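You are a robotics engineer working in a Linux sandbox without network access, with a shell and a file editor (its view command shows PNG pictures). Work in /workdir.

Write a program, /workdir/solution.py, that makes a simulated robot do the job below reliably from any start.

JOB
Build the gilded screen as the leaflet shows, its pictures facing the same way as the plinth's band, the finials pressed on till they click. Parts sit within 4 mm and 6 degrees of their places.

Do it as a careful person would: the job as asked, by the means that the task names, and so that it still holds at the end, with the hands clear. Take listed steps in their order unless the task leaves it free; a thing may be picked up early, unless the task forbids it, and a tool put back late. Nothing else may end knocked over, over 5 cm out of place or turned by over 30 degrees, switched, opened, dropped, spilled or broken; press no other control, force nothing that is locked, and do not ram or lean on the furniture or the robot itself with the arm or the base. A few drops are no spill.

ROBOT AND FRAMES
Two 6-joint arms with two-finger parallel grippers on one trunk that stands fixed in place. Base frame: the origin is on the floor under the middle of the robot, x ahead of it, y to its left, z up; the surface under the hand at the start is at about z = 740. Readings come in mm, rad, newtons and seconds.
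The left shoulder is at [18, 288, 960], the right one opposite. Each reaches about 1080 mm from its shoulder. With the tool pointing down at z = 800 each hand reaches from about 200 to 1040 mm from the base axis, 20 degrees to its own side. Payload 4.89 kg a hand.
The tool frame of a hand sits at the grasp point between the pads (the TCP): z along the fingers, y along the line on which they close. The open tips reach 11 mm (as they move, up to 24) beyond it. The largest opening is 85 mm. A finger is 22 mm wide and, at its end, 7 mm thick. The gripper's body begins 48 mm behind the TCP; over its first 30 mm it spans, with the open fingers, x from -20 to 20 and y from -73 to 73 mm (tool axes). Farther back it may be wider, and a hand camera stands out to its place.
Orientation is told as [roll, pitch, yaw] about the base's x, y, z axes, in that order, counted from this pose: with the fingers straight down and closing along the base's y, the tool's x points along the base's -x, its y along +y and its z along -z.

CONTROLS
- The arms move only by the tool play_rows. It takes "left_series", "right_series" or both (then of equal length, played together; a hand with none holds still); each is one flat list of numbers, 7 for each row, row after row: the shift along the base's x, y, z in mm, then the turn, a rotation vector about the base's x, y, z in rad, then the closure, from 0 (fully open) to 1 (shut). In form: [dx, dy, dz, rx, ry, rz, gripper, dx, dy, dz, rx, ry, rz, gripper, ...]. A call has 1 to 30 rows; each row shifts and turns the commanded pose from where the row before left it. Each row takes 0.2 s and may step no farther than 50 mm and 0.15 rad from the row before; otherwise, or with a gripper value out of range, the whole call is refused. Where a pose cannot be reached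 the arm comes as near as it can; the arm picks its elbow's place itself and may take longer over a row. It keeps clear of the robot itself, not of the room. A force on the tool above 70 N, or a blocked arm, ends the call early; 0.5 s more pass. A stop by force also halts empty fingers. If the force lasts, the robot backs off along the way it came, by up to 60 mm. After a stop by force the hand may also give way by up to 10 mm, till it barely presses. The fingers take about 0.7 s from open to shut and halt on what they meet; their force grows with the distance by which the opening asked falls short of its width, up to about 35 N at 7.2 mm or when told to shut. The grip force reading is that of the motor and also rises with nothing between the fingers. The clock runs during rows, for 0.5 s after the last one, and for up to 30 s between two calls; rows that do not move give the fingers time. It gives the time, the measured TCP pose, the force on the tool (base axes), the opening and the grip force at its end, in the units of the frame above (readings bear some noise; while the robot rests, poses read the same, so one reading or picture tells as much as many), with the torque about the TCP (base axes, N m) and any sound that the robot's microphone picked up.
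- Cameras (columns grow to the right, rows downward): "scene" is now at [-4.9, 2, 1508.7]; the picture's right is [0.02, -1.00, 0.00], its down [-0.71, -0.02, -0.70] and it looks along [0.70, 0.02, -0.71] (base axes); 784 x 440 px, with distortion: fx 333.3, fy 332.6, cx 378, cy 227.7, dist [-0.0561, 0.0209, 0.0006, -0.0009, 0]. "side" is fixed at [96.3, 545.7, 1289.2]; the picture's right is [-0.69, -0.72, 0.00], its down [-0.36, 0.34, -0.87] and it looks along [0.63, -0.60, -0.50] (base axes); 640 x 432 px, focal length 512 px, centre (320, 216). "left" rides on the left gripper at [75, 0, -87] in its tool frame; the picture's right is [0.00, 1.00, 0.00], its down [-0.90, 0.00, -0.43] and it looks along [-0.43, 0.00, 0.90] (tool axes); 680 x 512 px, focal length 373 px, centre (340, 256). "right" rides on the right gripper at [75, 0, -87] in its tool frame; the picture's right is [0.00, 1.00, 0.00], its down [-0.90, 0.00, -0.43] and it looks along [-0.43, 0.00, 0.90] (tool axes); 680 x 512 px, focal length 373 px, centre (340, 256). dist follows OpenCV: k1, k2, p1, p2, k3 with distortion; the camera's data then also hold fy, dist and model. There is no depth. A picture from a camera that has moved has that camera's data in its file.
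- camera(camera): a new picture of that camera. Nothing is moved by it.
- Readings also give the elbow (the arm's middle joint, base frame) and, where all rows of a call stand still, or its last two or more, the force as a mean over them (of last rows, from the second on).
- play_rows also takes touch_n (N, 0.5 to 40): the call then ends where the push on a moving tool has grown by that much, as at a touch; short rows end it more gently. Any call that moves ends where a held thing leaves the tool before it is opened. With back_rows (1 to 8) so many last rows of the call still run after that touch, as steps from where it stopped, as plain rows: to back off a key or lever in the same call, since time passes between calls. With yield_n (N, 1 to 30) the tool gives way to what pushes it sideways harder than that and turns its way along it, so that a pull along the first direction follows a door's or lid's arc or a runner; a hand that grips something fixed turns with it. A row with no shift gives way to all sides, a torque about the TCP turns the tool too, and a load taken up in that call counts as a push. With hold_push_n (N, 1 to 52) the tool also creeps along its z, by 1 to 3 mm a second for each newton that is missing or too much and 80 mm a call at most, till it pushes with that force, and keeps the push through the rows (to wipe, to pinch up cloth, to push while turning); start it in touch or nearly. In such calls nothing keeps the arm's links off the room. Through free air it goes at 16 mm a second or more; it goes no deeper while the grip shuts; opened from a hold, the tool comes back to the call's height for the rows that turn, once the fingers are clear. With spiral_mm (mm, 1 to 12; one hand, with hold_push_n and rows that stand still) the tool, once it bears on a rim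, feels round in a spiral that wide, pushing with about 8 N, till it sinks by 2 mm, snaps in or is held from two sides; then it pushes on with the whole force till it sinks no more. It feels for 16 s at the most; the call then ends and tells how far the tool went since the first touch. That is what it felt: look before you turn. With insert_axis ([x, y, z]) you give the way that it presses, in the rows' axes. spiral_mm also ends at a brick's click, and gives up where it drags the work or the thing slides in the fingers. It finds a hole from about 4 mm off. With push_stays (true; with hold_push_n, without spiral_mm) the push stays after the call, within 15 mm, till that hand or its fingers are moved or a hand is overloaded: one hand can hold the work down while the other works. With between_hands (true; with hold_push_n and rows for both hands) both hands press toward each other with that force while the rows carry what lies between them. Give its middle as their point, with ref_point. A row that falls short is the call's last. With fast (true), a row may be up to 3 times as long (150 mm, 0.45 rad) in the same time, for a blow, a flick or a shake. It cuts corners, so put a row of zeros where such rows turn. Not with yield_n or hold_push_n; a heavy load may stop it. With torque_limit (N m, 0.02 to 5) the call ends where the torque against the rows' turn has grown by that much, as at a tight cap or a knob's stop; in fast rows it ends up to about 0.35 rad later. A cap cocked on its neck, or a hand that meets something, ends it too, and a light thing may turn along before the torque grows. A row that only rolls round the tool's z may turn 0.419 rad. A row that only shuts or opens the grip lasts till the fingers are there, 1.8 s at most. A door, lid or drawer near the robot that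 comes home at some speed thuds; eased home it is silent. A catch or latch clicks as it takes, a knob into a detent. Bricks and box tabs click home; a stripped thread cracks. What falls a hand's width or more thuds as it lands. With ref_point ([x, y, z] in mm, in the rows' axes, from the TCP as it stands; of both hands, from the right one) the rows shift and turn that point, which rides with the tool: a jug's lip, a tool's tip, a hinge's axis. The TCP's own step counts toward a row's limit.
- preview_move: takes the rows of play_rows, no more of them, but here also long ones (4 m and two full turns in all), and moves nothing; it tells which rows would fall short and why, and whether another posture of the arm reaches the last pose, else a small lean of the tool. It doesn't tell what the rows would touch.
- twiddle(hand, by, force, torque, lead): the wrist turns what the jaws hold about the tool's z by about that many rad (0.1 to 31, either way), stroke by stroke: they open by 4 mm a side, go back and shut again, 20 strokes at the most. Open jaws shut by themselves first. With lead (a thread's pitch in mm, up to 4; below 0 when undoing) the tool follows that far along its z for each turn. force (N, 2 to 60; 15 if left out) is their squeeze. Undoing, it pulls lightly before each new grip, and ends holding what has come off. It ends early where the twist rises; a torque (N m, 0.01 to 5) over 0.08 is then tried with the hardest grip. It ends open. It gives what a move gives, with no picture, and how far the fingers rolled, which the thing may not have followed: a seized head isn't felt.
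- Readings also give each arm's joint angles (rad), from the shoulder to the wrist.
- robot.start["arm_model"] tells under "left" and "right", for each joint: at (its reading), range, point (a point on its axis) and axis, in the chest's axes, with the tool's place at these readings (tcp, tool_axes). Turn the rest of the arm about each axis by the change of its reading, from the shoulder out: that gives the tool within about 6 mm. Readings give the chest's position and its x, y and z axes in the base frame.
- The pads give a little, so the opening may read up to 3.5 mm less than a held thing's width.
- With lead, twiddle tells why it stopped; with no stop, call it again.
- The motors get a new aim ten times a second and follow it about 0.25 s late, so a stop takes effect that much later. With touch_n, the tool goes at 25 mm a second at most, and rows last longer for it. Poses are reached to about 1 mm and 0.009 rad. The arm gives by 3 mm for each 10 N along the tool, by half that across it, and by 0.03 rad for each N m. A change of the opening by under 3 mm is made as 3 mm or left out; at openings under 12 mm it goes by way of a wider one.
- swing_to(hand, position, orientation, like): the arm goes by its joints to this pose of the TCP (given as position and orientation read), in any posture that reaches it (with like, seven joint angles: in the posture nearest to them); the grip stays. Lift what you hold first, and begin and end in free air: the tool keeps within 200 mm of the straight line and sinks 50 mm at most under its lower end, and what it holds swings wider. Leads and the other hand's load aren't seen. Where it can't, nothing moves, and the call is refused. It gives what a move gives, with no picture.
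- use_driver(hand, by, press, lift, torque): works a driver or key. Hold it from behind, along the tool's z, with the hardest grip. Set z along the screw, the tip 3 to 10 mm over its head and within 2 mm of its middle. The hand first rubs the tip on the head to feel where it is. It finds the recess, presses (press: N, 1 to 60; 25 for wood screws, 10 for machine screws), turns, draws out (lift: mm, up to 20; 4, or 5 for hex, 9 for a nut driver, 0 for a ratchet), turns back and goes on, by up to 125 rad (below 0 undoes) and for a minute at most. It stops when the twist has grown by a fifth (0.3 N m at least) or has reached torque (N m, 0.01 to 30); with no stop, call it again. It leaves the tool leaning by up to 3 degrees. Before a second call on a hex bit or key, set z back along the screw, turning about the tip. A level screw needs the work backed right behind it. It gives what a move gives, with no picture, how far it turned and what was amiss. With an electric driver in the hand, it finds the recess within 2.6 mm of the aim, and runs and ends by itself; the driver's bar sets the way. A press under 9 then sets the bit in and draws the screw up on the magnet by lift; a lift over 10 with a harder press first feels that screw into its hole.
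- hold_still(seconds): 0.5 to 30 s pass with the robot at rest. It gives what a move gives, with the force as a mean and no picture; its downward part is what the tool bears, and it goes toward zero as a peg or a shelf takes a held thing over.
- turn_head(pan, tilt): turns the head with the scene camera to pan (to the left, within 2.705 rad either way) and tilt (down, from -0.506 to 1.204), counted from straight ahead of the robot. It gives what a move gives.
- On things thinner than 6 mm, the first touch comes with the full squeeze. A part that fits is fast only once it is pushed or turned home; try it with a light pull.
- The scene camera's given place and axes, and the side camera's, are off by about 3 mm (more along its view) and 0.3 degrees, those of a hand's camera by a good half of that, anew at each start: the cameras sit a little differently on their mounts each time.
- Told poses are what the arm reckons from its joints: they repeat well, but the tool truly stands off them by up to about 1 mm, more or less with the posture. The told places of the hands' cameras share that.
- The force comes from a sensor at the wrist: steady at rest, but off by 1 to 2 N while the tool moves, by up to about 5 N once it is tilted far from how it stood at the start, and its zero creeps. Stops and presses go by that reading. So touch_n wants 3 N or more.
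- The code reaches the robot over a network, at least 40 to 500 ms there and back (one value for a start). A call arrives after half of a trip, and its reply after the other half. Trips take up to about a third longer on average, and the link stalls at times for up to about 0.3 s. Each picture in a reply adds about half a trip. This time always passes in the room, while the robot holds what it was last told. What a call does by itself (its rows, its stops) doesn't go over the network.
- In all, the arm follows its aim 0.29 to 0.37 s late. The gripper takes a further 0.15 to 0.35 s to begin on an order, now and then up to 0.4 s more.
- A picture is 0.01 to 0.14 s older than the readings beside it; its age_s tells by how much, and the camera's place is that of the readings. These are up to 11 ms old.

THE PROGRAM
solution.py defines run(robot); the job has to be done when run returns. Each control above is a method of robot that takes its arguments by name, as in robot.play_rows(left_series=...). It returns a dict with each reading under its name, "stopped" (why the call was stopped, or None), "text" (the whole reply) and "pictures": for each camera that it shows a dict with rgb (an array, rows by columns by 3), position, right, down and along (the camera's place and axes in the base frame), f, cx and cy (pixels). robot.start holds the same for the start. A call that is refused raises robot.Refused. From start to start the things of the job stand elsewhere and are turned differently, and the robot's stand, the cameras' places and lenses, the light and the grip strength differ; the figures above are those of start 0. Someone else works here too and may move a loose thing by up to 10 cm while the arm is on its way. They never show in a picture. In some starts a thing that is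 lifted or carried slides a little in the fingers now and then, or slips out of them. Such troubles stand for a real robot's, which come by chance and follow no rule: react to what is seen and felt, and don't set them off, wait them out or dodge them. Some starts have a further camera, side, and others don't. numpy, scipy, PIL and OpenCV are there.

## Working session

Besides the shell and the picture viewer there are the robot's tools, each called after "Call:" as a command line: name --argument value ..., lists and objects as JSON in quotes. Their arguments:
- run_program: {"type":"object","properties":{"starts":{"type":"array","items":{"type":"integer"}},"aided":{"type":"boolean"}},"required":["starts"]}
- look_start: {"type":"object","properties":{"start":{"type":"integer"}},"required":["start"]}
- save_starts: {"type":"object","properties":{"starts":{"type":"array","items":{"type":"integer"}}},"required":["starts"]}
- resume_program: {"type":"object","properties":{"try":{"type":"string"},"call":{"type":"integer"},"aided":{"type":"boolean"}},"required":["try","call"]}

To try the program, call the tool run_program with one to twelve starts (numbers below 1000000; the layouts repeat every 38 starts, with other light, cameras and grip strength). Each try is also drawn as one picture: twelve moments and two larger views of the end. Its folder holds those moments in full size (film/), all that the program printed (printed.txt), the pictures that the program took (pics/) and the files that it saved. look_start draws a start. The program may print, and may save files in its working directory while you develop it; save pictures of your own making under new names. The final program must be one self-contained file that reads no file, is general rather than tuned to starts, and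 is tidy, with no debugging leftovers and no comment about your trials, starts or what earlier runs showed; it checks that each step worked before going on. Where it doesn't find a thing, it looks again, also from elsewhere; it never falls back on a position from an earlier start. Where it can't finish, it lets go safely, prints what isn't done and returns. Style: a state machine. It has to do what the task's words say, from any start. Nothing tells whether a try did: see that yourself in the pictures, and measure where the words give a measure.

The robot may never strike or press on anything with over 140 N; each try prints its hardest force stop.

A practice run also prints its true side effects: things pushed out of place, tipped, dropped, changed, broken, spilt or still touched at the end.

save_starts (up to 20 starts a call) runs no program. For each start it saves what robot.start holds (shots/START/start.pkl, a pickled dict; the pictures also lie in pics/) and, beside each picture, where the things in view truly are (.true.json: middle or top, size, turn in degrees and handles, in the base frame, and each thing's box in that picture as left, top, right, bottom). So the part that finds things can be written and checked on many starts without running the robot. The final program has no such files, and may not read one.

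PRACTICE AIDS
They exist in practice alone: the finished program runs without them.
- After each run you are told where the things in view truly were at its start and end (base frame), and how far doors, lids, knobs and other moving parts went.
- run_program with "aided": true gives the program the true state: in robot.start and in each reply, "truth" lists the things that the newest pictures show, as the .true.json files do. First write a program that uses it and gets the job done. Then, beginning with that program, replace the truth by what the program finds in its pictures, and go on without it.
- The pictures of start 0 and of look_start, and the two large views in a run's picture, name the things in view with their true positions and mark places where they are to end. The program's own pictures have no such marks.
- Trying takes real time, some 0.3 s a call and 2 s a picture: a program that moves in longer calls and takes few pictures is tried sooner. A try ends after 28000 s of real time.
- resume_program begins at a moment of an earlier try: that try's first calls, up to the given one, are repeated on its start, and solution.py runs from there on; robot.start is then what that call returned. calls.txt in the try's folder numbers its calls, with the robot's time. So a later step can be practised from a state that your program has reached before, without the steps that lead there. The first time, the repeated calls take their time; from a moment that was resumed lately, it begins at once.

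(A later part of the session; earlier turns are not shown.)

Call:
run_program --starts '[1,4,7,10,13,20,25,37,2,3,5,6]' --aided true

```text
start 1: the program ran to its end; ended at 34 s after 26 calls; force stops 0; side effects: none; picture: runs/006_start1/film.png
truly, at the start (base frame, mm): grooved post middle [794.0, 315.0, 848.0], turned -90.0 degrees; grooved post middle [794.0, 260.0, 848.0], turned -90.0 degrees; grooved post middle [794.0, 205.0, 848.0], turned -90.0 degrees; grooved post middle [794.0, 150.0, 848.0], turned -90.0 degrees; short green panel middle [754.0, -390.0, 776.0], turned -90.0 degrees; gilded rail middle [705.0, 368.0, 756.0], turned 134.0 degrees; short green panel middle [699.0, -290.0, 776.0], turned -90.0 degrees; gilded rail middle [882.0, 316.0, 748.0], turned 13.0 degrees; short green panel middle [699.0, -390.0, 776.0], turned -90.0 degrees; gilded rail middle [646.0, 230.0, 760.0], turned -42.0 degrees; lily panel middle [809.0, -390.0, 792.0], turned -90.0 degrees; olive panel middle [754.0, -290.0, 792.0], turned -90.0 degrees; star panel middle [809.0, -290.0, 792.0], turned -90.0 degrees; top beam middle [585.0, -79.0, 761.0], turned 91.0 degrees; sun crest middle [639.0, -390.0, 789.0], turned -90.0 degrees; acorn finial middle [522.0, 190.0, 750.0], turned 143.0 degrees
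truly, at the end (base frame, mm): grooved post middle [794.0, 315.0, 848.0], turned -90.0 degrees; grooved post middle [794.0, 260.0, 848.0], turned -90.0 degrees; grooved post middle [794.0, 205.0, 848.0], turned -90.0 degrees; grooved post middle [794.0, 150.0, 848.0], turned -90.0 degrees; short green panel middle [754.0, -390.0, 776.0], turned -90.0 degrees; gilded rail middle [705.0, 368.0, 756.0], turned 134.0 degrees; short green panel middle [699.0, -290.0, 776.0], turned -90.0 degrees; gilded rail middle [882.0, 316.0, 748.0], turned 13.0 degrees; short green panel middle [699.0, -390.0, 776.0], turned -90.0 degrees; gilded rail middle [646.0, 230.0, 760.0], turned -42.0 degrees; lily panel middle [809.0, -390.0, 792.0], turned -90.0 degrees; olive panel middle [754.0, -290.0, 792.0], turned -90.0 degrees; star panel middle [809.0, -290.0, 792.0], turned -90.0 degrees; top beam middle [585.0, -79.0, 761.0], turned 91.0 degrees; sun crest middle [639.0, -390.0, 789.0], turned -90.0 degrees; acorn finial middle [522.0, 190.0, 750.0], turned 143.0 degrees
e last pose from here)', 'left hand would fall short': 'row 1 (row 1: joint 3 at its end (1 is at the shoulder); short by 498.0 mm and 0.0 rad; no clear posture reaches the last pose from here)', 'truth': [{'name': 'grooved post', 'centre': [794.0, 315.0, 848.0], 'size': [22.0, 22.0, 180.0], 'yaw': -90.0, 'tilt': 0, 'foot_top_z': [758.0, 938.0]}, {'name': 'grooved post', 'centre': [794.0, 260.0, 848.0], 'size': [22.0, 22.0, 180.0], 'yaw': -90.0, 'tilt': 0, 'foot_top_z': [758.0, 938.0]}, {'name': 'grooved post', 'centre': [794.0, 205.0, 848.0], 'size': [22.0, 22.0, 180.0], 'yaw': -90.0, 'tilt': 0, 'foot_top_z': [758.0, 938.0]}, {'name': 'grooved post', 'centre': [794.0, 150.0, 848.0], 'size': [22.0, 22.0, 180.0],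 'yaw': -90.0, 'tilt': 0, 'foot_top_z': [758.0, 938.0]}, {'name': 'short green panel', 'centre': [754.0, -390.0, 776.0], 'size': [68.0, 8.0, 40.0], 'yaw': -90.0, 'tilt': 0, 'foot_top_z': [756.0, 796.0]}, {'name': 'gilded rail', 'centre': [705.0, 368.0, 756.0], 'size': [68.0, 18.0, 16.0], 'yaw': 134.0, 'tilt': 19, 'foot_top_z': [739.0, 774.0]}, {'name': 'short green panel', 'centre': [699.0, -290.0, 776.0], 'size': [68.0, 8.0, 40.0], 'yaw': -90.0, 'tilt': 0, 'foot_top_z': [756.0, 796.0]}, {'name': 'gilded rail', 'centre': [882.0, 316.0, 748.0], 'size': [68.0, 18.0, 16.0], 'yaw': 13.0, 'tilt': 0, 'foot_top_z': [740.0, 756.0]}, {'name': 'short green panel', 'centre': [699.0, -390.0, 776.0], 'size': [68.0, 8.0, 40.0], 'yaw': -90.0, 'tilt': 0, 'foot_top_z': [756.0, 796.0]}, {'name': 'gilded rail', 'centre': [646.0, 230.0, 760.0], 'size': [68.0, 18.0, 16.0], 'yaw': -42.0, 'tilt': 0, 'foot_top_z': [752.0, 768.0]}, {'name': 'lily panel', 'centre': [809.0, -390.0, 792.0], 'size': [68.0, 8.0, 73.0], 'yaw': -90.0, 'tilt': 0, 'foot_top_z': [756.0, 829.0]}, {'name': 'olive panel', 'centre': [754.0, -290.0, 792.0], 'size': [68.0, 8.0, 73.0], 'yaw': -90.0, 'tilt': 0, 'foot_top_z': [756.0, 829.0]}, {'name': 'star panel', 'centre': [809.0, -290.0, 792.0], 'size': [68.0, 8.0, 73.0], 'yaw': -90.0, 'tilt': 0, 'foot_top_z': [756.0, 829.0]}, {'name': 'top beam', 'centre': [585.0, -79.0, 761.0], 'size': [290.0, 28.0, 18.0], 'yaw': 91.0, 'tilt': 0, 'foot_top_z': [752.0, 770.0]}, {'name': 'sun crest', 'centre': [639.0, -390.0, 789.0], 'size': [50.0, 8.0, 66.0], 'yaw': -90.0, 'tilt': 0, 'foot_top_z': [756.0, 822.0]}, {'name': 'acorn finial', 'centre': [522.0, 190.0, 750.0], 'size': [21.0, 21.0, 35.0], 'yaw': 143.0, 'tilt': 85, 'foot_top_z': [735.0, 766.0]}], 'pictures': {}}

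start 4: the program ran to its end; ended at 32 s after 26 calls; force stops 0; side effects: none; picture: runs/006_start4/film.png
truly, at the start (base frame, mm): grooved post middle [794.0, 365.0, 848.0], turned -90.0 degrees; grooved post middle [794.0, 310.0, 848.0], turned -90.0 degrees; grooved post middle [794.0, 255.0, 848.0], turned -90.0 degrees; grooved post middle [794.0, 200.0, 848.0], turned -90.0 degrees; short green panel middle [754.0, -340.0, 776.0], turned -90.0 degrees; gilded rail middle [696.0, 382.0, 760.0], turned -54.0 degrees; short green panel middle [699.0, -240.0, 776.0], turned -90.0 degrees; gilded rail middle [650.0, 308.0, 760.0], turned -149.0 degrees; short green panel middle [699.0, -340.0, 776.0], turned -90.0 degrees; gilded rail middle [871.0, 305.0, 748.0], turned 129.0 degrees; lily panel middle [809.0, -340.0, 792.0], turned -90.0 degrees; olive panel middle [754.0, -240.0, 792.0], turned -90.0 degrees; star panel middle [809.0, -240.0, 792.0], turned -90.0 degrees; top beam middle [530.0, -43.0, 757.0], turned -97.0 degrees; sun crest middle [639.0, -340.0, 789.0], turned -90.0 degrees; acorn finial middle [580.0, 178.0, 763.0], turned 137.0 degrees
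truly, at the end (base frame, mm): grooved post middle [794.0, 365.0, 848.0], turned -90.0 degrees; grooved post middle [794.0, 310.0, 848.0], turned -90.0 degrees; grooved post middle [794.0, 255.0, 848.0], turned -90.0 degrees; grooved post middle [794.0, 200.0, 848.0], turned -90.0 degrees; short green panel middle [754.0, -340.0, 776.0], turned -90.0 degrees; gilded rail middle [696.0, 382.0, 760.0], turned -54.0 degrees; short green panel middle [699.0, -240.0, 776.0], turned -90.0 degrees; gilded rail middle [650.0, 308.0, 760.0], turned -149.0 degrees; short green panel middle [699.0, -340.0, 776.0], turned -90.0 degrees; gilded rail middle [871.0, 305.0, 748.0], turned 129.0 degrees; lily panel middle [809.0, -340.0, 792.0], turned -90.0 degrees; olive panel middle [754.0, -240.0, 792.0], turned -90.0 degrees; star panel middle [809.0, -240.0, 792.0], turned -90.0 degrees; top beam middle [530.0, -43.0, 757.0], turned -97.0 degrees; sun crest middle [639.0, -340.0, 789.0], turned -90.0 degrees; acorn finial middle [580.0, 178.0, 763.0], turned 137.0 degrees
ast pose from here)', 'left hand would fall short': 'row 1 (row 1: joint 3 at its end (1 is at the shoulder); short by 497.0 mm and 0.0 rad; no clear posture reaches the last pose from here)', 'truth': [{'name': 'grooved post', 'centre': [794.0, 365.0, 848.0], 'size': [22.0, 22.0, 180.0], 'yaw': -90.0, 'tilt': 0, 'foot_top_z': [758.0, 938.0]}, {'name': 'grooved post', 'centre': [794.0, 310.0, 848.0], 'size': [22.0, 22.0, 180.0], 'yaw': -90.0, 'tilt': 0, 'foot_top_z': [758.0, 938.0]}, {'name': 'grooved post', 'centre': [794.0, 255.0, 848.0], 'size': [22.0, 22.0, 180.0], 'yaw': -90.0, 'tilt': 0, 'foot_top_z': [758.0, 938.0]}, {'name': 'grooved post', 'centre': [794.0, 200.0, 848.0], 'size': [22.0, 22.0, 180.0],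 'yaw': -90.0, 'tilt': 0, 'foot_top_z': [758.0, 938.0]}, {'name': 'short green panel', 'centre': [754.0, -340.0, 776.0], 'size': [68.0, 8.0, 40.0], 'yaw': -90.0, 'tilt': 0, 'foot_top_z': [756.0, 796.0]}, {'name': 'gilded rail', 'centre': [696.0, 382.0, 760.0], 'size': [68.0, 18.0, 16.0], 'yaw': -54.0, 'tilt': 0, 'foot_top_z': [752.0, 768.0]}, {'name': 'short green panel', 'centre': [699.0, -240.0, 776.0], 'size': [68.0, 8.0, 40.0], 'yaw': -90.0, 'tilt': 0, 'foot_top_z': [756.0, 796.0]}, {'name': 'gilded rail', 'centre': [650.0, 308.0, 760.0], 'size': [68.0, 18.0, 16.0], 'yaw': -149.0, 'tilt': 0, 'foot_top_z': [752.0, 768.0]}, {'name': 'short green panel', 'centre': [699.0, -340.0, 776.0], 'size': [68.0, 8.0, 40.0], 'yaw': -90.0, 'tilt': 0, 'foot_top_z': [756.0, 796.0]}, {'name': 'gilded rail', 'centre': [871.0, 305.0, 748.0], 'size': [68.0, 18.0, 16.0], 'yaw': 129.0, 'tilt': 0, 'foot_top_z': [740.0, 756.0]}, {'name': 'lily panel', 'centre': [809.0, -340.0, 792.0], 'size': [68.0, 8.0, 73.0], 'yaw': -90.0, 'tilt': 0, 'foot_top_z': [756.0, 829.0]}, {'name': 'olive panel', 'centre': [754.0, -240.0, 792.0], 'size': [68.0, 8.0, 73.0], 'yaw': -90.0, 'tilt': 0, 'foot_top_z': [756.0, 829.0]}, {'name': 'star panel', 'centre': [809.0, -240.0, 792.0], 'size': [68.0, 8.0, 73.0], 'yaw': -90.0, 'tilt': 0, 'foot_top_z': [756.0, 829.0]}, {'name': 'top beam', 'centre': [530.0, -43.0, 757.0], 'size': [290.0, 28.0, 18.0], 'yaw': -97.0, 'tilt': 15, 'foot_top_z': [740.0, 775.0]}, {'name': 'sun crest', 'centre': [639.0, -340.0, 789.0], 'size': [50.0, 8.0, 66.0], 'yaw': -90.0, 'tilt': 0, 'foot_top_z': [756.0, 822.0]}, {'name': 'acorn finial', 'centre': [580.0, 178.0, 763.0], 'size': [21.0, 21.0, 35.0], 'yaw': 137.0, 'tilt': 85, 'foot_top_z': [751.0, 775.0]}], 'pictures': {}}

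start 7: the program ran to its end; ended at 30 s after 26 calls; force stops 0; side effects: none; picture: runs/006_start7/film.png
truly, at the start (base frame, mm): grooved post middle [794.0, 315.0, 848.0], turned -90.0 degrees; grooved post middle [794.0, 260.0, 848.0], turned -90.0 degrees; grooved post middle [794.0, 205.0, 848.0], turned -90.0 degrees; grooved post middle [794.0, 150.0, 848.0], turned -90.0 degrees; short green panel middle [754.0, -390.0, 776.0], turned -90.0 degrees; gilded rail middle [702.0, 176.0, 760.0], turned 76.0 degrees; short green panel middle [699.0, -290.0, 776.0], turned -90.0 degrees; gilded rail middle [616.0, 178.0, 760.0], turned -1.0 degrees; short green panel middle [699.0, -390.0, 776.0], turned -90.0 degrees; gilded rail middle [878.0, 324.0, 748.0], turned 115.0 degrees; lily panel middle [809.0, -390.0, 792.0], turned -90.0 degrees; olive panel middle [754.0, -290.0, 792.0], turned -90.0 degrees; star panel middle [809.0, -290.0, 792.0], turned -90.0 degrees; top beam middle [572.0, -136.0, 761.0], turned 102.0 degrees; sun crest middle [639.0, -390.0, 789.0], turned -90.0 degrees; acorn finial middle [578.0, 377.0, 750.0], turned 69.0 degrees
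truly, at the end (base frame, mm): grooved post middle [794.0, 315.0, 848.0], turned -90.0 degrees; grooved post middle [794.0, 260.0, 848.0], turned -90.0 degrees; grooved post middle [794.0, 205.0, 848.0], turned -90.0 degrees; grooved post middle [794.0, 150.0, 848.0], turned -90.0 degrees; short green panel middle [754.0, -390.0, 776.0], turned -90.0 degrees; gilded rail middle [702.0, 176.0, 760.0], turned 76.0 degrees; short green panel middle [699.0, -290.0, 776.0], turned -90.0 degrees; gilded rail middle [616.0, 178.0, 760.0], turned -1.0 degrees; short green panel middle [699.0, -390.0, 776.0], turned -90.0 degrees; gilded rail middle [878.0, 324.0, 748.0], turned 115.0 degrees; lily panel middle [809.0, -390.0, 792.0], turned -90.0 degrees; olive panel middle [754.0, -290.0, 792.0], turned -90.0 degrees; star panel middle [809.0, -290.0, 792.0], turned -90.0 degrees; top beam middle [572.0, -136.0, 761.0], turned 102.0 degrees; sun crest middle [639.0, -390.0, 789.0], turned -90.0 degrees; acorn finial middle [578.0, 377.0, 750.0], turned 69.0 degrees
he last pose from here)', 'left hand would fall short': 'row 1 (row 1: joint 3 at its end (1 is at the shoulder); short by 498.0 mm and 0.0 rad; no clear posture reaches the last pose from here)', 'truth': [{'name': 'grooved post', 'centre': [794.0, 315.0, 848.0], 'size': [22.0, 22.0, 180.0], 'yaw': -90.0, 'tilt': 0, 'foot_top_z': [758.0, 938.0]}, {'name': 'grooved post', 'centre': [794.0, 260.0, 848.0], 'size': [22.0, 22.0, 180.0], 'yaw': -90.0, 'tilt': 0, 'foot_top_z': [758.0, 938.0]}, {'name': 'grooved post', 'centre': [794.0, 205.0, 848.0], 'size': [22.0, 22.0, 180.0], 'yaw': -90.0, 'tilt': 0, 'foot_top_z': [758.0, 938.0]}, {'name': 'grooved post', 'centre': [794.0, 150.0, 848.0], 'size': [22.0, 22.0, 180.0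], 'yaw': -90.0, 'tilt': 0, 'foot_top_z': [758.0, 938.0]}, {'name': 'short green panel', 'centre': [754.0, -390.0, 776.0], 'size': [68.0, 8.0, 40.0], 'yaw': -90.0, 'tilt': 0, 'foot_top_z': [756.0, 796.0]}, {'name': 'gilded rail', 'centre': [702.0, 176.0, 760.0], 'size': [68.0, 18.0, 16.0], 'yaw': 76.0, 'tilt': 0, 'foot_top_z': [752.0, 768.0]}, {'name': 'short green panel', 'centre': [699.0, -290.0, 776.0], 'size': [68.0, 8.0, 40.0], 'yaw': -90.0, 'tilt': 0, 'foot_top_z': [756.0, 796.0]}, {'name': 'gilded rail', 'centre': [616.0, 178.0, 760.0], 'size': [68.0, 18.0, 16.0], 'yaw': -1.0, 'tilt': 0, 'foot_top_z': [752.0, 768.0]}, {'name': 'short green panel', 'centre': [699.0, -390.0, 776.0], 'size': [68.0, 8.0, 40.0], 'yaw': -90.0, 'tilt': 0, 'foot_top_z': [756.0, 796.0]}, {'name': 'gilded rail', 'centre': [878.0, 324.0, 748.0], 'size': [68.0, 18.0, 16.0], 'yaw': 115.0, 'tilt': 0, 'foot_top_z': [740.0, 756.0]}, {'name': 'lily panel', 'centre': [809.0, -390.0, 792.0], 'size': [68.0, 8.0, 73.0], 'yaw': -90.0, 'tilt': 0, 'foot_top_z': [756.0, 829.0]}, {'name': 'olive panel', 'centre': [754.0, -290.0, 792.0], 'size': [68.0, 8.0, 73.0], 'yaw': -90.0, 'tilt': 0, 'foot_top_z': [756.0, 829.0]}, {'name': 'star panel', 'centre': [809.0, -290.0, 792.0], 'size': [68.0, 8.0, 73.0], 'yaw': -90.0, 'tilt': 0, 'foot_top_z': [756.0, 829.0]}, {'name': 'top beam', 'centre': [572.0, -136.0, 761.0], 'size': [290.0, 28.0, 18.0], 'yaw': 102.0, 'tilt': 0, 'foot_top_z': [752.0, 770.0]}, {'name': 'sun crest', 'centre': [639.0, -390.0, 789.0], 'size': [50.0, 8.0, 66.0], 'yaw': -90.0, 'tilt': 0, 'foot_top_z': [756.0, 822.0]}, {'name': 'acorn finial', 'centre': [578.0, 377.0, 750.0], 'size': [21.0, 21.0, 35.0], 'yaw': 69.0, 'tilt': 85, 'foot_top_z': [735.0, 766.0]}], 'pictures': {}}

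start 10: the program ran to its end; ended at 35 s after 26 calls; force stops 0; side effects: none; picture: runs/006_start10/film.png
truly, at the start (base frame, mm): grooved post middle [844.0, 365.0, 848.0], turned -90.0 degrees; grooved post middle [844.0, 310.0, 848.0], turned -90.0 degrees; grooved post middle [844.0, 255.0, 848.0], turned -90.0 degrees; grooved post middle [844.0, 200.0, 848.0], turned -90.0 degrees; short green panel middle [804.0, -340.0, 776.0], turned -90.0 degrees; gilded rail middle [761.0, 222.0, 760.0], turned 81.0 degrees; short green panel middle [749.0, -240.0, 776.0], turned -90.0 degrees; gilded rail middle [913.0, 353.0, 749.0], turned 92.0 degrees; short green panel middle [749.0, -340.0, 776.0], turned -90.0 degrees; gilded rail middle [754.0, 369.0, 760.0], turned 70.0 degrees; lily panel middle [859.0, -340.0, 792.0], turned -90.0 degrees; olive panel middle [804.0, -240.0, 792.0], turned -90.0 degrees; star panel middle [859.0, -240.0, 792.0], turned -90.0 degrees; top beam middle [637.0, 5.0, 761.0], turned -90.0 degrees; sun crest middle [689.0, -340.0, 789.0], turned -90.0 degrees; acorn finial middle [636.0, 322.0, 763.0], turned -170.0 degrees
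truly, at the end (base frame, mm): grooved post middle [844.0, 365.0, 848.0], turned -90.0 degrees; grooved post middle [844.0, 310.0, 848.0], turned -90.0 degrees; grooved post middle [844.0, 255.0, 848.0], turned -90.0 degrees; grooved post middle [844.0, 200.0, 848.0], turned -90.0 degrees; short green panel middle [804.0, -340.0, 776.0], turned -90.0 degrees; gilded rail middle [761.0, 222.0, 760.0], turned 81.0 degrees; short green panel middle [749.0, -240.0, 776.0], turned -90.0 degrees; gilded rail middle [913.0, 353.0, 749.0], turned 92.0 degrees; short green panel middle [749.0, -340.0, 776.0], turned -90.0 degrees; gilded rail middle [754.0, 369.0, 760.0], turned 70.0 degrees; lily panel middle [859.0, -340.0, 792.0], turned -90.0 degrees; olive panel middle [804.0, -240.0, 792.0], turned -90.0 degrees; star panel middle [859.0, -240.0, 792.0], turned -90.0 degrees; top beam middle [637.0, 5.0, 761.0], turned -90.0 degrees; sun crest middle [689.0, -340.0, 789.0], turned -90.0 degrees; acorn finial middle [636.0, 322.0, 763.0], turned -170.0 degrees
the last pose from here)', 'left hand would fall short': 'row 1 (row 1: joint 3 at its end (1 is at the shoulder); short by 499.0 mm and 0.0 rad; no clear posture reaches the last pose from here)', 'truth': [{'name': 'grooved post', 'centre': [844.0, 365.0, 848.0], 'size': [22.0, 22.0, 180.0], 'yaw': -90.0, 'tilt': 0, 'foot_top_z': [758.0, 938.0]}, {'name': 'grooved post', 'centre': [844.0, 310.0, 848.0], 'size': [22.0, 22.0, 180.0], 'yaw': -90.0, 'tilt': 0, 'foot_top_z': [758.0, 938.0]}, {'name': 'grooved post', 'centre': [844.0, 255.0, 848.0], 'size': [22.0, 22.0, 180.0], 'yaw': -90.0, 'tilt': 0, 'foot_top_z': [758.0, 938.0]}, {'name': 'grooved post', 'centre': [844.0, 200.0, 848.0], 'size': [22.0, 22.0, 180.0],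 'yaw': -90.0, 'tilt': 0, 'foot_top_z': [758.0, 938.0]}, {'name': 'short green panel', 'centre': [804.0, -340.0, 776.0], 'size': [68.0, 8.0, 40.0], 'yaw': -90.0, 'tilt': 0, 'foot_top_z': [756.0, 796.0]}, {'name': 'gilded rail', 'centre': [761.0, 222.0, 760.0], 'size': [68.0, 18.0, 16.0], 'yaw': 81.0, 'tilt': 0, 'foot_top_z': [752.0, 768.0]}, {'name': 'short green panel', 'centre': [749.0, -240.0, 776.0], 'size': [68.0, 8.0, 40.0], 'yaw': -90.0, 'tilt': 0, 'foot_top_z': [756.0, 796.0]}, {'name': 'gilded rail', 'centre': [913.0, 353.0, 749.0], 'size': [68.0, 18.0, 16.0], 'yaw': 92.0, 'tilt': 90, 'foot_top_z': [740.0, 758.0]}, {'name': 'short green panel', 'centre': [749.0, -340.0, 776.0], 'size': [68.0, 8.0, 40.0], 'yaw': -90.0, 'tilt': 0, 'foot_top_z': [756.0, 796.0]}, {'name': 'gilded rail', 'centre': [754.0, 369.0, 760.0], 'size': [68.0, 18.0, 16.0], 'yaw': 70.0, 'tilt': 0, 'foot_top_z': [752.0, 768.0]}, {'name': 'lily panel', 'centre': [859.0, -340.0, 792.0], 'size': [68.0, 8.0, 73.0], 'yaw': -90.0, 'tilt': 0, 'foot_top_z': [756.0, 829.0]}, {'name': 'olive panel', 'centre': [804.0, -240.0, 792.0], 'size': [68.0, 8.0, 73.0], 'yaw': -90.0, 'tilt': 0, 'foot_top_z': [756.0, 829.0]}, {'name': 'star panel', 'centre': [859.0, -240.0, 792.0], 'size': [68.0, 8.0, 73.0], 'yaw': -90.0, 'tilt': 0, 'foot_top_z': [756.0, 829.0]}, {'name': 'top beam', 'centre': [637.0, 5.0, 761.0], 'size': [290.0, 28.0, 18.0], 'yaw': -90.0, 'tilt': 0, 'foot_top_z': [752.0, 770.0]}, {'name': 'sun crest', 'centre': [689.0, -340.0, 789.0], 'size': [50.0, 8.0, 66.0], 'yaw': -90.0, 'tilt': 0, 'foot_top_z': [756.0, 822.0]}, {'name': 'acorn finial', 'centre': [636.0, 322.0, 763.0], 'size': [21.0, 21.0, 35.0], 'yaw': -170.0, 'tilt': 85, 'foot_top_z': [751.0, 775.0]}], 'pictures': {}}

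start 13: the program ran to its end; ended at 40 s after 26 calls; force stops 0; side effects: none; picture: runs/006_start13/film.png
truly, at the start (base frame, mm): grooved post middle [644.0, 365.0, 848.0], turned -90.0 degrees; grooved post middle [644.0, 310.0, 848.0], turned -90.0 degrees; grooved post middle [644.0, 255.0, 848.0], turned -90.0 degrees; grooved post middle [644.0, 200.0, 848.0], turned -90.0 degrees; short green panel middle [604.0, -340.0, 776.0], turned -90.0 degrees; gilded rail middle [544.0, 364.0, 760.0], turned -32.0 degrees; short green panel middle [549.0, -240.0, 776.0], turned -90.0 degrees; gilded rail middle [493.0, 268.0, 760.0], turned -11.0 degrees; short green panel middle [549.0, -340.0, 776.0], turned -90.0 degrees; gilded rail middle [632.0, 429.0, 749.0], turned -167.0 degrees; lily panel middle [659.0, -340.0, 792.0], turned -90.0 degrees; olive panel middle [604.0, -240.0, 792.0], turned -90.0 degrees; star panel middle [659.0, -240.0, 792.0], turned -90.0 degrees; top beam middle [379.0, -153.0, 758.0], turned -80.0 degrees; sun crest middle [489.0, -340.0, 789.0], turned -90.0 degrees; acorn finial middle [411.0, 103.0, 763.0], turned -140.0 degrees
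truly, at the end (base frame, mm): grooved post middle [644.0, 365.0, 848.0], turned -90.0 degrees; grooved post middle [644.0, 310.0, 848.0], turned -90.0 degrees; grooved post middle [644.0, 255.0, 848.0], turned -90.0 degrees; grooved post middle [644.0, 200.0, 848.0], turned -90.0 degrees; short green panel middle [604.0, -340.0, 776.0], turned -90.0 degrees; gilded rail middle [544.0, 364.0, 760.0], turned -32.0 degrees; short green panel middle [549.0, -240.0, 776.0], turned -90.0 degrees; gilded rail middle [493.0, 268.0, 760.0], turned -11.0 degrees; short green panel middle [549.0, -340.0, 776.0], turned -90.0 degrees; gilded rail middle [632.0, 429.0, 749.0], turned -167.0 degrees; lily panel middle [659.0, -340.0, 792.0], turned -90.0 degrees; olive panel middle [604.0, -240.0, 792.0], turned -90.0 degrees; star panel middle [659.0, -240.0, 792.0], turned -90.0 degrees; top beam middle [379.0, -153.0, 758.0], turned -80.0 degrees; sun crest middle [489.0, -340.0, 789.0], turned -90.0 degrees; acorn finial middle [411.0, 103.0, 763.0], turned -140.0 degrees
 pose from here)', 'left hand would fall short': 'row 1 (row 1: joint 3 at its end (1 is at the shoulder); short by 497.0 mm and 0.0 rad; no clear posture reaches the last pose from here)', 'truth': [{'name': 'grooved post', 'centre': [644.0, 365.0, 848.0], 'size': [22.0, 22.0, 180.0], 'yaw': -90.0, 'tilt': 0, 'foot_top_z': [758.0, 938.0]}, {'name': 'grooved post', 'centre': [644.0, 310.0, 848.0], 'size': [22.0, 22.0, 180.0], 'yaw': -90.0, 'tilt': 0, 'foot_top_z': [758.0, 938.0]}, {'name': 'grooved post', 'centre': [644.0, 255.0, 848.0], 'size': [22.0, 22.0, 180.0], 'yaw': -90.0, 'tilt': 0, 'foot_top_z': [758.0, 938.0]}, {'name': 'grooved post', 'centre': [644.0, 200.0, 848.0], 'size': [22.0, 22.0, 180.0],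 'yaw': -90.0, 'tilt': 0, 'foot_top_z': [758.0, 938.0]}, {'name': 'short green panel', 'centre': [604.0, -340.0, 776.0], 'size': [68.0, 8.0, 40.0], 'yaw': -90.0, 'tilt': 0, 'foot_top_z': [756.0, 796.0]}, {'name': 'gilded rail', 'centre': [544.0, 364.0, 760.0], 'size': [68.0, 18.0, 16.0], 'yaw': -32.0, 'tilt': 0, 'foot_top_z': [752.0, 768.0]}, {'name': 'short green panel', 'centre': [549.0, -240.0, 776.0], 'size': [68.0, 8.0, 40.0], 'yaw': -90.0, 'tilt': 0, 'foot_top_z': [756.0, 796.0]}, {'name': 'gilded rail', 'centre': [493.0, 268.0, 760.0], 'size': [68.0, 18.0, 16.0], 'yaw': -11.0, 'tilt': 0, 'foot_top_z': [752.0, 768.0]}, {'name': 'short green panel', 'centre': [549.0, -340.0, 776.0], 'size': [68.0, 8.0, 40.0], 'yaw': -90.0, 'tilt': 0, 'foot_top_z': [756.0, 796.0]}, {'name': 'gilded rail', 'centre': [632.0, 429.0, 749.0], 'size': [68.0, 18.0, 16.0], 'yaw': -167.0, 'tilt': 90, 'foot_top_z': [740.0, 758.0]}, {'name': 'lily panel', 'centre': [659.0, -340.0, 792.0], 'size': [68.0, 8.0, 73.0], 'yaw': -90.0, 'tilt': 0, 'foot_top_z': [756.0, 829.0]}, {'name': 'olive panel', 'centre': [604.0, -240.0, 792.0], 'size': [68.0, 8.0, 73.0], 'yaw': -90.0, 'tilt': 0, 'foot_top_z': [756.0, 829.0]}, {'name': 'star panel', 'centre': [659.0, -240.0, 792.0], 'size': [68.0, 8.0, 73.0], 'yaw': -90.0, 'tilt': 0, 'foot_top_z': [756.0, 829.0]}, {'name': 'top beam', 'centre': [379.0, -153.0, 758.0], 'size': [290.0, 28.0, 18.0], 'yaw': -80.0, 'tilt': 13, 'foot_top_z': [740.0, 775.0]}, {'name': 'sun crest', 'centre': [489.0, -340.0, 789.0], 'size': [50.0, 8.0, 66.0], 'yaw': -90.0, 'tilt': 0, 'foot_top_z': [756.0, 822.0]}, {'name': 'acorn finial', 'centre': [411.0, 103.0, 763.0], 'size': [21.0, 21.0, 35.0], 'yaw': -140.0, 'tilt': 85, 'foot_top_z': [751.0, 775.0]}], 'pictures': {}}

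start 20: the program ran to its end; ended at 31 s after 26 calls; force stops 0; side effects: none; picture: runs/006_start20/film.png
truly, at the start (base frame, mm): grooved post middle [744.0, 365.0, 848.0], turned -90.0 degrees; grooved post middle [744.0, 310.0, 848.0], turned -90.0 degrees; grooved post middle [744.0, 255.0, 848.0], turned -90.0 degrees; grooved post middle [744.0, 200.0, 848.0], turned -90.0 degrees; short green panel middle [704.0, -340.0, 776.0], turned -90.0 degrees; gilded rail middle [594.0, 203.0, 760.0], turned -28.0 degrees; short green panel middle [649.0, -240.0, 776.0], turned -90.0 degrees; gilded rail middle [817.0, 314.0, 749.0], turned -87.0 degrees; short green panel middle [649.0, -340.0, 776.0], turned -90.0 degrees; gilded rail middle [575.0, 389.0, 760.0], turned -95.0 degrees; lily panel middle [759.0, -340.0, 792.0], turned -90.0 degrees; olive panel middle [704.0, -240.0, 792.0], turned -90.0 degrees; star panel middle [759.0, -240.0, 792.0], turned -90.0 degrees; top beam middle [478.0, -93.0, 758.0], turned 79.0 degrees; sun crest middle [589.0, -340.0, 789.0], turned -90.0 degrees; acorn finial middle [475.0, 333.0, 750.0], turned -162.0 degrees
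truly, at the end (base frame, mm): grooved post middle [744.0, 365.0, 848.0], turned -90.0 degrees; grooved post middle [744.0, 310.0, 848.0], turned -90.0 degrees; grooved post middle [744.0, 255.0, 848.0], turned -90.0 degrees; grooved post middle [744.0, 200.0, 848.0], turned -90.0 degrees; short green panel middle [704.0, -340.0, 776.0], turned -90.0 degrees; gilded rail middle [594.0, 203.0, 760.0], turned -28.0 degrees; short green panel middle [649.0, -240.0, 776.0], turned -90.0 degrees; gilded rail middle [817.0, 314.0, 749.0], turned -87.0 degrees; short green panel middle [649.0, -340.0, 776.0], turned -90.0 degrees; gilded rail middle [575.0, 389.0, 760.0], turned -95.0 degrees; lily panel middle [759.0, -340.0, 792.0], turned -90.0 degrees; olive panel middle [704.0, -240.0, 792.0], turned -90.0 degrees; star panel middle [759.0, -240.0, 792.0], turned -90.0 degrees; top beam middle [478.0, -93.0, 758.0], turned 79.0 degrees; sun crest middle [589.0, -340.0, 789.0], turned -90.0 degrees; acorn finial middle [475.0, 333.0, 750.0], turned -162.0 degrees
ast pose from here)', 'left hand would fall short': 'row 1 (row 1: joint 3 at its end (1 is at the shoulder); short by 496.0 mm and 0.0 rad; no clear posture reaches the last pose from here)', 'truth': [{'name': 'grooved post', 'centre': [744.0, 365.0, 848.0], 'size': [22.0, 22.0, 180.0], 'yaw': -90.0, 'tilt': 0, 'foot_top_z': [758.0, 938.0]}, {'name': 'grooved post', 'centre': [744.0, 310.0, 848.0], 'size': [22.0, 22.0, 180.0], 'yaw': -90.0, 'tilt': 0, 'foot_top_z': [758.0, 938.0]}, {'name': 'grooved post', 'centre': [744.0, 255.0, 848.0], 'size': [22.0, 22.0, 180.0], 'yaw': -90.0, 'tilt': 0, 'foot_top_z': [758.0, 938.0]}, {'name': 'grooved post', 'centre': [744.0, 200.0, 848.0], 'size': [22.0, 22.0, 180.0],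 'yaw': -90.0, 'tilt': 0, 'foot_top_z': [758.0, 938.0]}, {'name': 'short green panel', 'centre': [704.0, -340.0, 776.0], 'size': [68.0, 8.0, 40.0], 'yaw': -90.0, 'tilt': 0, 'foot_top_z': [756.0, 796.0]}, {'name': 'gilded rail', 'centre': [594.0, 203.0, 760.0], 'size': [68.0, 18.0, 16.0], 'yaw': -28.0, 'tilt': 0, 'foot_top_z': [752.0, 768.0]}, {'name': 'short green panel', 'centre': [649.0, -240.0, 776.0], 'size': [68.0, 8.0, 40.0], 'yaw': -90.0, 'tilt': 0, 'foot_top_z': [756.0, 796.0]}, {'name': 'gilded rail', 'centre': [817.0, 314.0, 749.0], 'size': [68.0, 18.0, 16.0], 'yaw': -87.0, 'tilt': 90, 'foot_top_z': [740.0, 758.0]}, {'name': 'short green panel', 'centre': [649.0, -340.0, 776.0], 'size': [68.0, 8.0, 40.0], 'yaw': -90.0, 'tilt': 0, 'foot_top_z': [756.0, 796.0]}, {'name': 'gilded rail', 'centre': [575.0, 389.0, 760.0], 'size': [68.0, 18.0, 16.0], 'yaw': -95.0, 'tilt': 0, 'foot_top_z': [752.0, 768.0]}, {'name': 'lily panel', 'centre': [759.0, -340.0, 792.0], 'size': [68.0, 8.0, 73.0], 'yaw': -90.0, 'tilt': 0, 'foot_top_z': [756.0, 829.0]}, {'name': 'olive panel', 'centre': [704.0, -240.0, 792.0], 'size': [68.0, 8.0, 73.0], 'yaw': -90.0, 'tilt': 0, 'foot_top_z': [756.0, 829.0]}, {'name': 'star panel', 'centre': [759.0, -240.0, 792.0], 'size': [68.0, 8.0, 73.0], 'yaw': -90.0, 'tilt': 0, 'foot_top_z': [756.0, 829.0]}, {'name': 'top beam', 'centre': [478.0, -93.0, 758.0], 'size': [290.0, 28.0, 18.0], 'yaw': 79.0, 'tilt': 12, 'foot_top_z': [740.0, 775.0]}, {'name': 'sun crest', 'centre': [589.0, -340.0, 789.0], 'size': [50.0, 8.0, 66.0], 'yaw': -90.0, 'tilt': 0, 'foot_top_z': [756.0, 822.0]}, {'name': 'acorn finial', 'centre': [475.0, 333.0, 750.0], 'size': [21.0, 21.0, 35.0], 'yaw': -162.0, 'tilt': 85, 'foot_top_z': [737.0, 764.0]}], 'pictures': {}}

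start 25: the program ran to its end; ended at 30 s after 26 calls; force stops 0; side effects: none; picture: runs/006_start25/film.png
truly, at the start (base frame, mm): grooved post middle [744.0, 365.0, 848.0], turned -90.0 degrees; grooved post middle [744.0, 310.0, 848.0], turned -90.0 degrees; grooved post middle [744.0, 255.0, 848.0], turned -90.0 degrees; grooved post middle [744.0, 200.0, 848.0], turned -90.0 degrees; short green panel middle [704.0, -340.0, 776.0], turned -90.0 degrees; gilded rail middle [750.0, 433.0, 749.0], turned 168.0 degrees; short green panel middle [649.0, -240.0, 776.0], turned -90.0 degrees; gilded rail middle [582.0, 229.0, 760.0], turned 77.0 degrees; short green panel middle [649.0, -340.0, 776.0], turned -90.0 degrees; gilded rail middle [793.0, 271.0, 760.0], turned -81.0 degrees; lily panel middle [759.0, -340.0, 792.0], turned -90.0 degrees; olive panel middle [704.0, -240.0, 792.0], turned -90.0 degrees; star panel middle [759.0, -240.0, 792.0], turned -90.0 degrees; top beam middle [537.0, 5.0, 761.0], turned -90.0 degrees; sun crest middle [589.0, -340.0, 789.0], turned -90.0 degrees; acorn finial middle [498.0, 366.0, 763.0], turned -21.0 degrees
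truly, at the end (base frame, mm): grooved post middle [744.0, 365.0, 848.0], turned -90.0 degrees; grooved post middle [744.0, 310.0, 848.0], turned -90.0 degrees; grooved post middle [744.0, 255.0, 848.0], turned -90.0 degrees; grooved post middle [744.0, 200.0, 848.0], turned -90.0 degrees; short green panel middle [704.0, -340.0, 776.0], turned -90.0 degrees; gilded rail middle [750.0, 433.0, 749.0], turned 168.0 degrees; short green panel middle [649.0, -240.0, 776.0], turned -90.0 degrees; gilded rail middle [582.0, 229.0, 760.0], turned 77.0 degrees; short green panel middle [649.0, -340.0, 776.0], turned -90.0 degrees; gilded rail middle [793.0, 271.0, 760.0], turned -81.0 degrees; lily panel middle [759.0, -340.0, 792.0], turned -90.0 degrees; olive panel middle [704.0, -240.0, 792.0], turned -90.0 degrees; star panel middle [759.0, -240.0, 792.0], turned -90.0 degrees; top beam middle [537.0, 5.0, 761.0], turned -90.0 degrees; sun crest middle [589.0, -340.0, 789.0], turned -90.0 degrees; acorn finial middle [498.0, 366.0, 763.0], turned -21.0 degrees
he last pose from here)', 'left hand would fall short': 'row 1 (row 1: joint 3 at its end (1 is at the shoulder); short by 498.0 mm and 0.0 rad; no clear posture reaches the last pose from here)', 'truth': [{'name': 'grooved post', 'centre': [744.0, 365.0, 848.0], 'size': [22.0, 22.0, 180.0], 'yaw': -90.0, 'tilt': 0, 'foot_top_z': [758.0, 938.0]}, {'name': 'grooved post', 'centre': [744.0, 310.0, 848.0], 'size': [22.0, 22.0, 180.0], 'yaw': -90.0, 'tilt': 0, 'foot_top_z': [758.0, 938.0]}, {'name': 'grooved post', 'centre': [744.0, 255.0, 848.0], 'size': [22.0, 22.0, 180.0], 'yaw': -90.0, 'tilt': 0, 'foot_top_z': [758.0, 938.0]}, {'name': 'grooved post', 'centre': [744.0, 200.0, 848.0], 'size': [22.0, 22.0, 180.0],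 'yaw': -90.0, 'tilt': 0, 'foot_top_z': [758.0, 938.0]}, {'name': 'short green panel', 'centre': [704.0, -340.0, 776.0], 'size': [68.0, 8.0, 40.0], 'yaw': -90.0, 'tilt': 0, 'foot_top_z': [756.0, 796.0]}, {'name': 'gilded rail', 'centre': [750.0, 433.0, 749.0], 'size': [68.0, 18.0, 16.0], 'yaw': 168.0, 'tilt': 90, 'foot_top_z': [740.0, 758.0]}, {'name': 'short green panel', 'centre': [649.0, -240.0, 776.0], 'size': [68.0, 8.0, 40.0], 'yaw': -90.0, 'tilt': 0, 'foot_top_z': [756.0, 796.0]}, {'name': 'gilded rail', 'centre': [582.0, 229.0, 760.0], 'size': [68.0, 18.0, 16.0], 'yaw': 77.0, 'tilt': 0, 'foot_top_z': [752.0, 768.0]}, {'name': 'short green panel', 'centre': [649.0, -340.0, 776.0], 'size': [68.0, 8.0, 40.0], 'yaw': -90.0, 'tilt': 0, 'foot_top_z': [756.0, 796.0]}, {'name': 'gilded rail', 'centre': [793.0, 271.0, 760.0], 'size': [68.0, 18.0, 16.0], 'yaw': -81.0, 'tilt': 0, 'foot_top_z': [752.0, 768.0]}, {'name': 'lily panel', 'centre': [759.0, -340.0, 792.0], 'size': [68.0, 8.0, 73.0], 'yaw': -90.0, 'tilt': 0, 'foot_top_z': [756.0, 829.0]}, {'name': 'olive panel', 'centre': [704.0, -240.0, 792.0], 'size': [68.0, 8.0, 73.0], 'yaw': -90.0, 'tilt': 0, 'foot_top_z': [756.0, 829.0]}, {'name': 'star panel', 'centre': [759.0, -240.0, 792.0], 'size': [68.0, 8.0, 73.0], 'yaw': -90.0, 'tilt': 0, 'foot_top_z': [756.0, 829.0]}, {'name': 'top beam', 'centre': [537.0, 5.0, 761.0], 'size': [290.0, 28.0, 18.0], 'yaw': -90.0, 'tilt': 0, 'foot_top_z': [752.0, 770.0]}, {'name': 'sun crest', 'centre': [589.0, -340.0, 789.0], 'size': [50.0, 8.0, 66.0], 'yaw': -90.0, 'tilt': 0, 'foot_top_z': [756.0, 822.0]}, {'name': 'acorn finial', 'centre': [498.0, 366.0, 763.0], 'size': [21.0, 21.0, 35.0], 'yaw': -21.0, 'tilt': 85, 'foot_top_z': [751.0, 775.0]}], 'pictures': {}}

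start 37: the program ran to its end; ended at 34 s after 26 calls; force stops 0; side effects: none; picture: runs/006_start37/film.png
truly, at the start (base frame, mm): grooved post middle [744.0, 415.0, 848.0], turned -90.0 degrees; grooved post middle [744.0, 360.0, 848.0], turned -90.0 degrees; grooved post middle [744.0, 305.0, 848.0], turned -90.0 degrees; grooved post middle [744.0, 250.0, 848.0], turned -90.0 degrees; short green panel middle [704.0, -290.0, 776.0], turned -90.0 degrees; gilded rail middle [600.0, 483.0, 749.0], turned -1.0 degrees; short green panel middle [649.0, -190.0, 776.0], turned -90.0 degrees; gilded rail middle [831.0, 354.0, 748.0], turned -162.0 degrees; short green panel middle [649.0, -290.0, 776.0], turned -90.0 degrees; gilded rail middle [563.0, 371.0, 760.0], turned -83.0 degrees; lily panel middle [759.0, -290.0, 792.0], turned -90.0 degrees; olive panel middle [704.0, -190.0, 792.0], turned -90.0 degrees; star panel middle [759.0, -190.0, 792.0], turned -90.0 degrees; top beam middle [537.0, 55.0, 761.0], turned -90.0 degrees; sun crest middle [589.0, -290.0, 789.0], turned -90.0 degrees; acorn finial middle [747.0, 167.0, 763.0], turned -115.0 degrees
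truly, at the end (base frame, mm): grooved post middle [744.0, 415.0, 848.0], turned -90.0 degrees; grooved post middle [744.0, 360.0, 848.0], turned -90.0 degrees; grooved post middle [744.0, 305.0, 848.0], turned -90.0 degrees; grooved post middle [744.0, 250.0, 848.0], turned -90.0 degrees; short green panel middle [704.0, -290.0, 776.0], turned -90.0 degrees; gilded rail middle [600.0, 483.0, 749.0], turned -1.0 degrees; short green panel middle [649.0, -190.0, 776.0], turned -90.0 degrees; gilded rail middle [831.0, 354.0, 748.0], turned -162.0 degrees; short green panel middle [649.0, -290.0, 776.0], turned -90.0 degrees; gilded rail middle [563.0, 371.0, 760.0], turned -83.0 degrees; lily panel middle [759.0, -290.0, 792.0], turned -90.0 degrees; olive panel middle [704.0, -190.0, 792.0], turned -90.0 degrees; star panel middle [759.0, -190.0, 792.0], turned -90.0 degrees; top beam middle [537.0, 55.0, 761.0], turned -90.0 degrees; sun crest middle [589.0, -290.0, 789.0], turned -90.0 degrees; acorn finial middle [747.0, 167.0, 763.0], turned -115.0 degrees
last pose from here)', 'left hand would fall short': 'row 1 (row 1: joint 3 at its end (1 is at the shoulder); short by 498.0 mm and 0.0 rad; no clear posture reaches the last pose from here)', 'truth': [{'name': 'grooved post', 'centre': [744.0, 415.0, 848.0], 'size': [22.0, 22.0, 180.0], 'yaw': -90.0, 'tilt': 0, 'foot_top_z': [758.0, 938.0]}, {'name': 'grooved post', 'centre': [744.0, 360.0, 848.0], 'size': [22.0, 22.0, 180.0], 'yaw': -90.0, 'tilt': 0, 'foot_top_z': [758.0, 938.0]}, {'name': 'grooved post', 'centre': [744.0, 305.0, 848.0], 'size': [22.0, 22.0, 180.0], 'yaw': -90.0, 'tilt': 0, 'foot_top_z': [758.0, 938.0]}, {'name': 'grooved post', 'centre': [744.0, 250.0, 848.0], 'size': [22.0, 22.0, 180.0],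 'yaw': -90.0, 'tilt': 0, 'foot_top_z': [758.0, 938.0]}, {'name': 'short green panel', 'centre': [704.0, -290.0, 776.0], 'size': [68.0, 8.0, 40.0], 'yaw': -90.0, 'tilt': 0, 'foot_top_z': [756.0, 796.0]}, {'name': 'gilded rail', 'centre': [600.0, 483.0, 749.0], 'size': [68.0, 18.0, 16.0], 'yaw': -1.0, 'tilt': 90, 'foot_top_z': [740.0, 758.0]}, {'name': 'short green panel', 'centre': [649.0, -190.0, 776.0], 'size': [68.0, 8.0, 40.0], 'yaw': -90.0, 'tilt': 0, 'foot_top_z': [756.0, 796.0]}, {'name': 'gilded rail', 'centre': [831.0, 354.0, 748.0], 'size': [68.0, 18.0, 16.0], 'yaw': -162.0, 'tilt': 0, 'foot_top_z': [740.0, 756.0]}, {'name': 'short green panel', 'centre': [649.0, -290.0, 776.0], 'size': [68.0, 8.0, 40.0], 'yaw': -90.0, 'tilt': 0, 'foot_top_z': [756.0, 796.0]}, {'name': 'gilded rail', 'centre': [563.0, 371.0, 760.0], 'size': [68.0, 18.0, 16.0], 'yaw': -83.0, 'tilt': 0, 'foot_top_z': [752.0, 768.0]}, {'name': 'lily panel', 'centre': [759.0, -290.0, 792.0], 'size': [68.0, 8.0, 73.0], 'yaw': -90.0, 'tilt': 0, 'foot_top_z': [756.0, 829.0]}, {'name': 'olive panel', 'centre': [704.0, -190.0, 792.0], 'size': [68.0, 8.0, 73.0], 'yaw': -90.0, 'tilt': 0, 'foot_top_z': [756.0, 829.0]}, {'name': 'star panel', 'centre': [759.0, -190.0, 792.0], 'size': [68.0, 8.0, 73.0], 'yaw': -90.0, 'tilt': 0, 'foot_top_z': [756.0, 829.0]}, {'name': 'top beam', 'centre': [537.0, 55.0, 761.0], 'size': [290.0, 28.0, 18.0], 'yaw': -90.0, 'tilt': 0, 'foot_top_z': [752.0, 770.0]}, {'name': 'sun crest', 'centre': [589.0, -290.0, 789.0], 'size': [50.0, 8.0, 66.0], 'yaw': -90.0, 'tilt': 0, 'foot_top_z': [756.0, 822.0]}, {'name': 'acorn finial', 'centre': [747.0, 167.0, 763.0], 'size': [21.0, 21.0, 35.0], 'yaw': -115.0, 'tilt': 85, 'foot_top_z': [751.0, 775.0]}], 'pictures': {}}

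start 2: the program ran to its end; ended at 29 s after 26 calls; force stops 0; side effects: none; picture: runs/006_start2/film.png
truly, at the start (base frame, mm): grooved post middle [844.0, 415.0, 848.0], turned -90.0 degrees; grooved post middle [844.0, 360.0, 848.0], turned -90.0 degrees; grooved post middle [844.0, 305.0, 848.0], turned -90.0 degrees; grooved post middle [844.0, 250.0, 848.0], turned -90.0 degrees; short green panel middle [804.0, -290.0, 776.0], turned -90.0 degrees; gilded rail middle [710.0, 306.0, 760.0], turned 137.0 degrees; short green panel middle [749.0, -190.0, 776.0], turned -90.0 degrees; gilded rail middle [676.0, 228.0, 760.0], turned 179.0 degrees; short green panel middle [749.0, -290.0, 776.0], turned -90.0 degrees; gilded rail middle [751.0, 466.0, 748.0], turned -180.0 degrees; lily panel middle [859.0, -290.0, 792.0], turned -90.0 degrees; olive panel middle [804.0, -190.0, 792.0], turned -90.0 degrees; star panel middle [859.0, -190.0, 792.0], turned -90.0 degrees; top beam middle [604.0, -10.0, 761.0], turned 86.0 degrees; sun crest middle [689.0, -290.0, 789.0], turned -90.0 degrees; acorn finial middle [575.0, 300.0, 750.0], turned 80.0 degrees
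truly, at the end (base frame, mm): grooved post middle [844.0, 415.0, 848.0], turned -90.0 degrees; grooved post middle [844.0, 360.0, 848.0], turned -90.0 degrees; grooved post middle [844.0, 305.0, 848.0], turned -90.0 degrees; grooved post middle [844.0, 250.0, 848.0], turned -90.0 degrees; short green panel middle [804.0, -290.0, 776.0], turned -90.0 degrees; gilded rail middle [710.0, 306.0, 760.0], turned 137.0 degrees; short green panel middle [749.0, -190.0, 776.0], turned -90.0 degrees; gilded rail middle [676.0, 228.0, 760.0], turned 179.0 degrees; short green panel middle [749.0, -290.0, 776.0], turned -90.0 degrees; gilded rail middle [751.0, 466.0, 748.0], turned -180.0 degrees; lily panel middle [859.0, -290.0, 792.0], turned -90.0 degrees; olive panel middle [804.0, -190.0, 792.0], turned -90.0 degrees; star panel middle [859.0, -190.0, 792.0], turned -90.0 degrees; top beam middle [604.0, -10.0, 761.0], turned 86.0 degrees; sun crest middle [689.0, -290.0, 789.0], turned -90.0 degrees; acorn finial middle [575.0, 300.0, 750.0], turned 80.0 degrees
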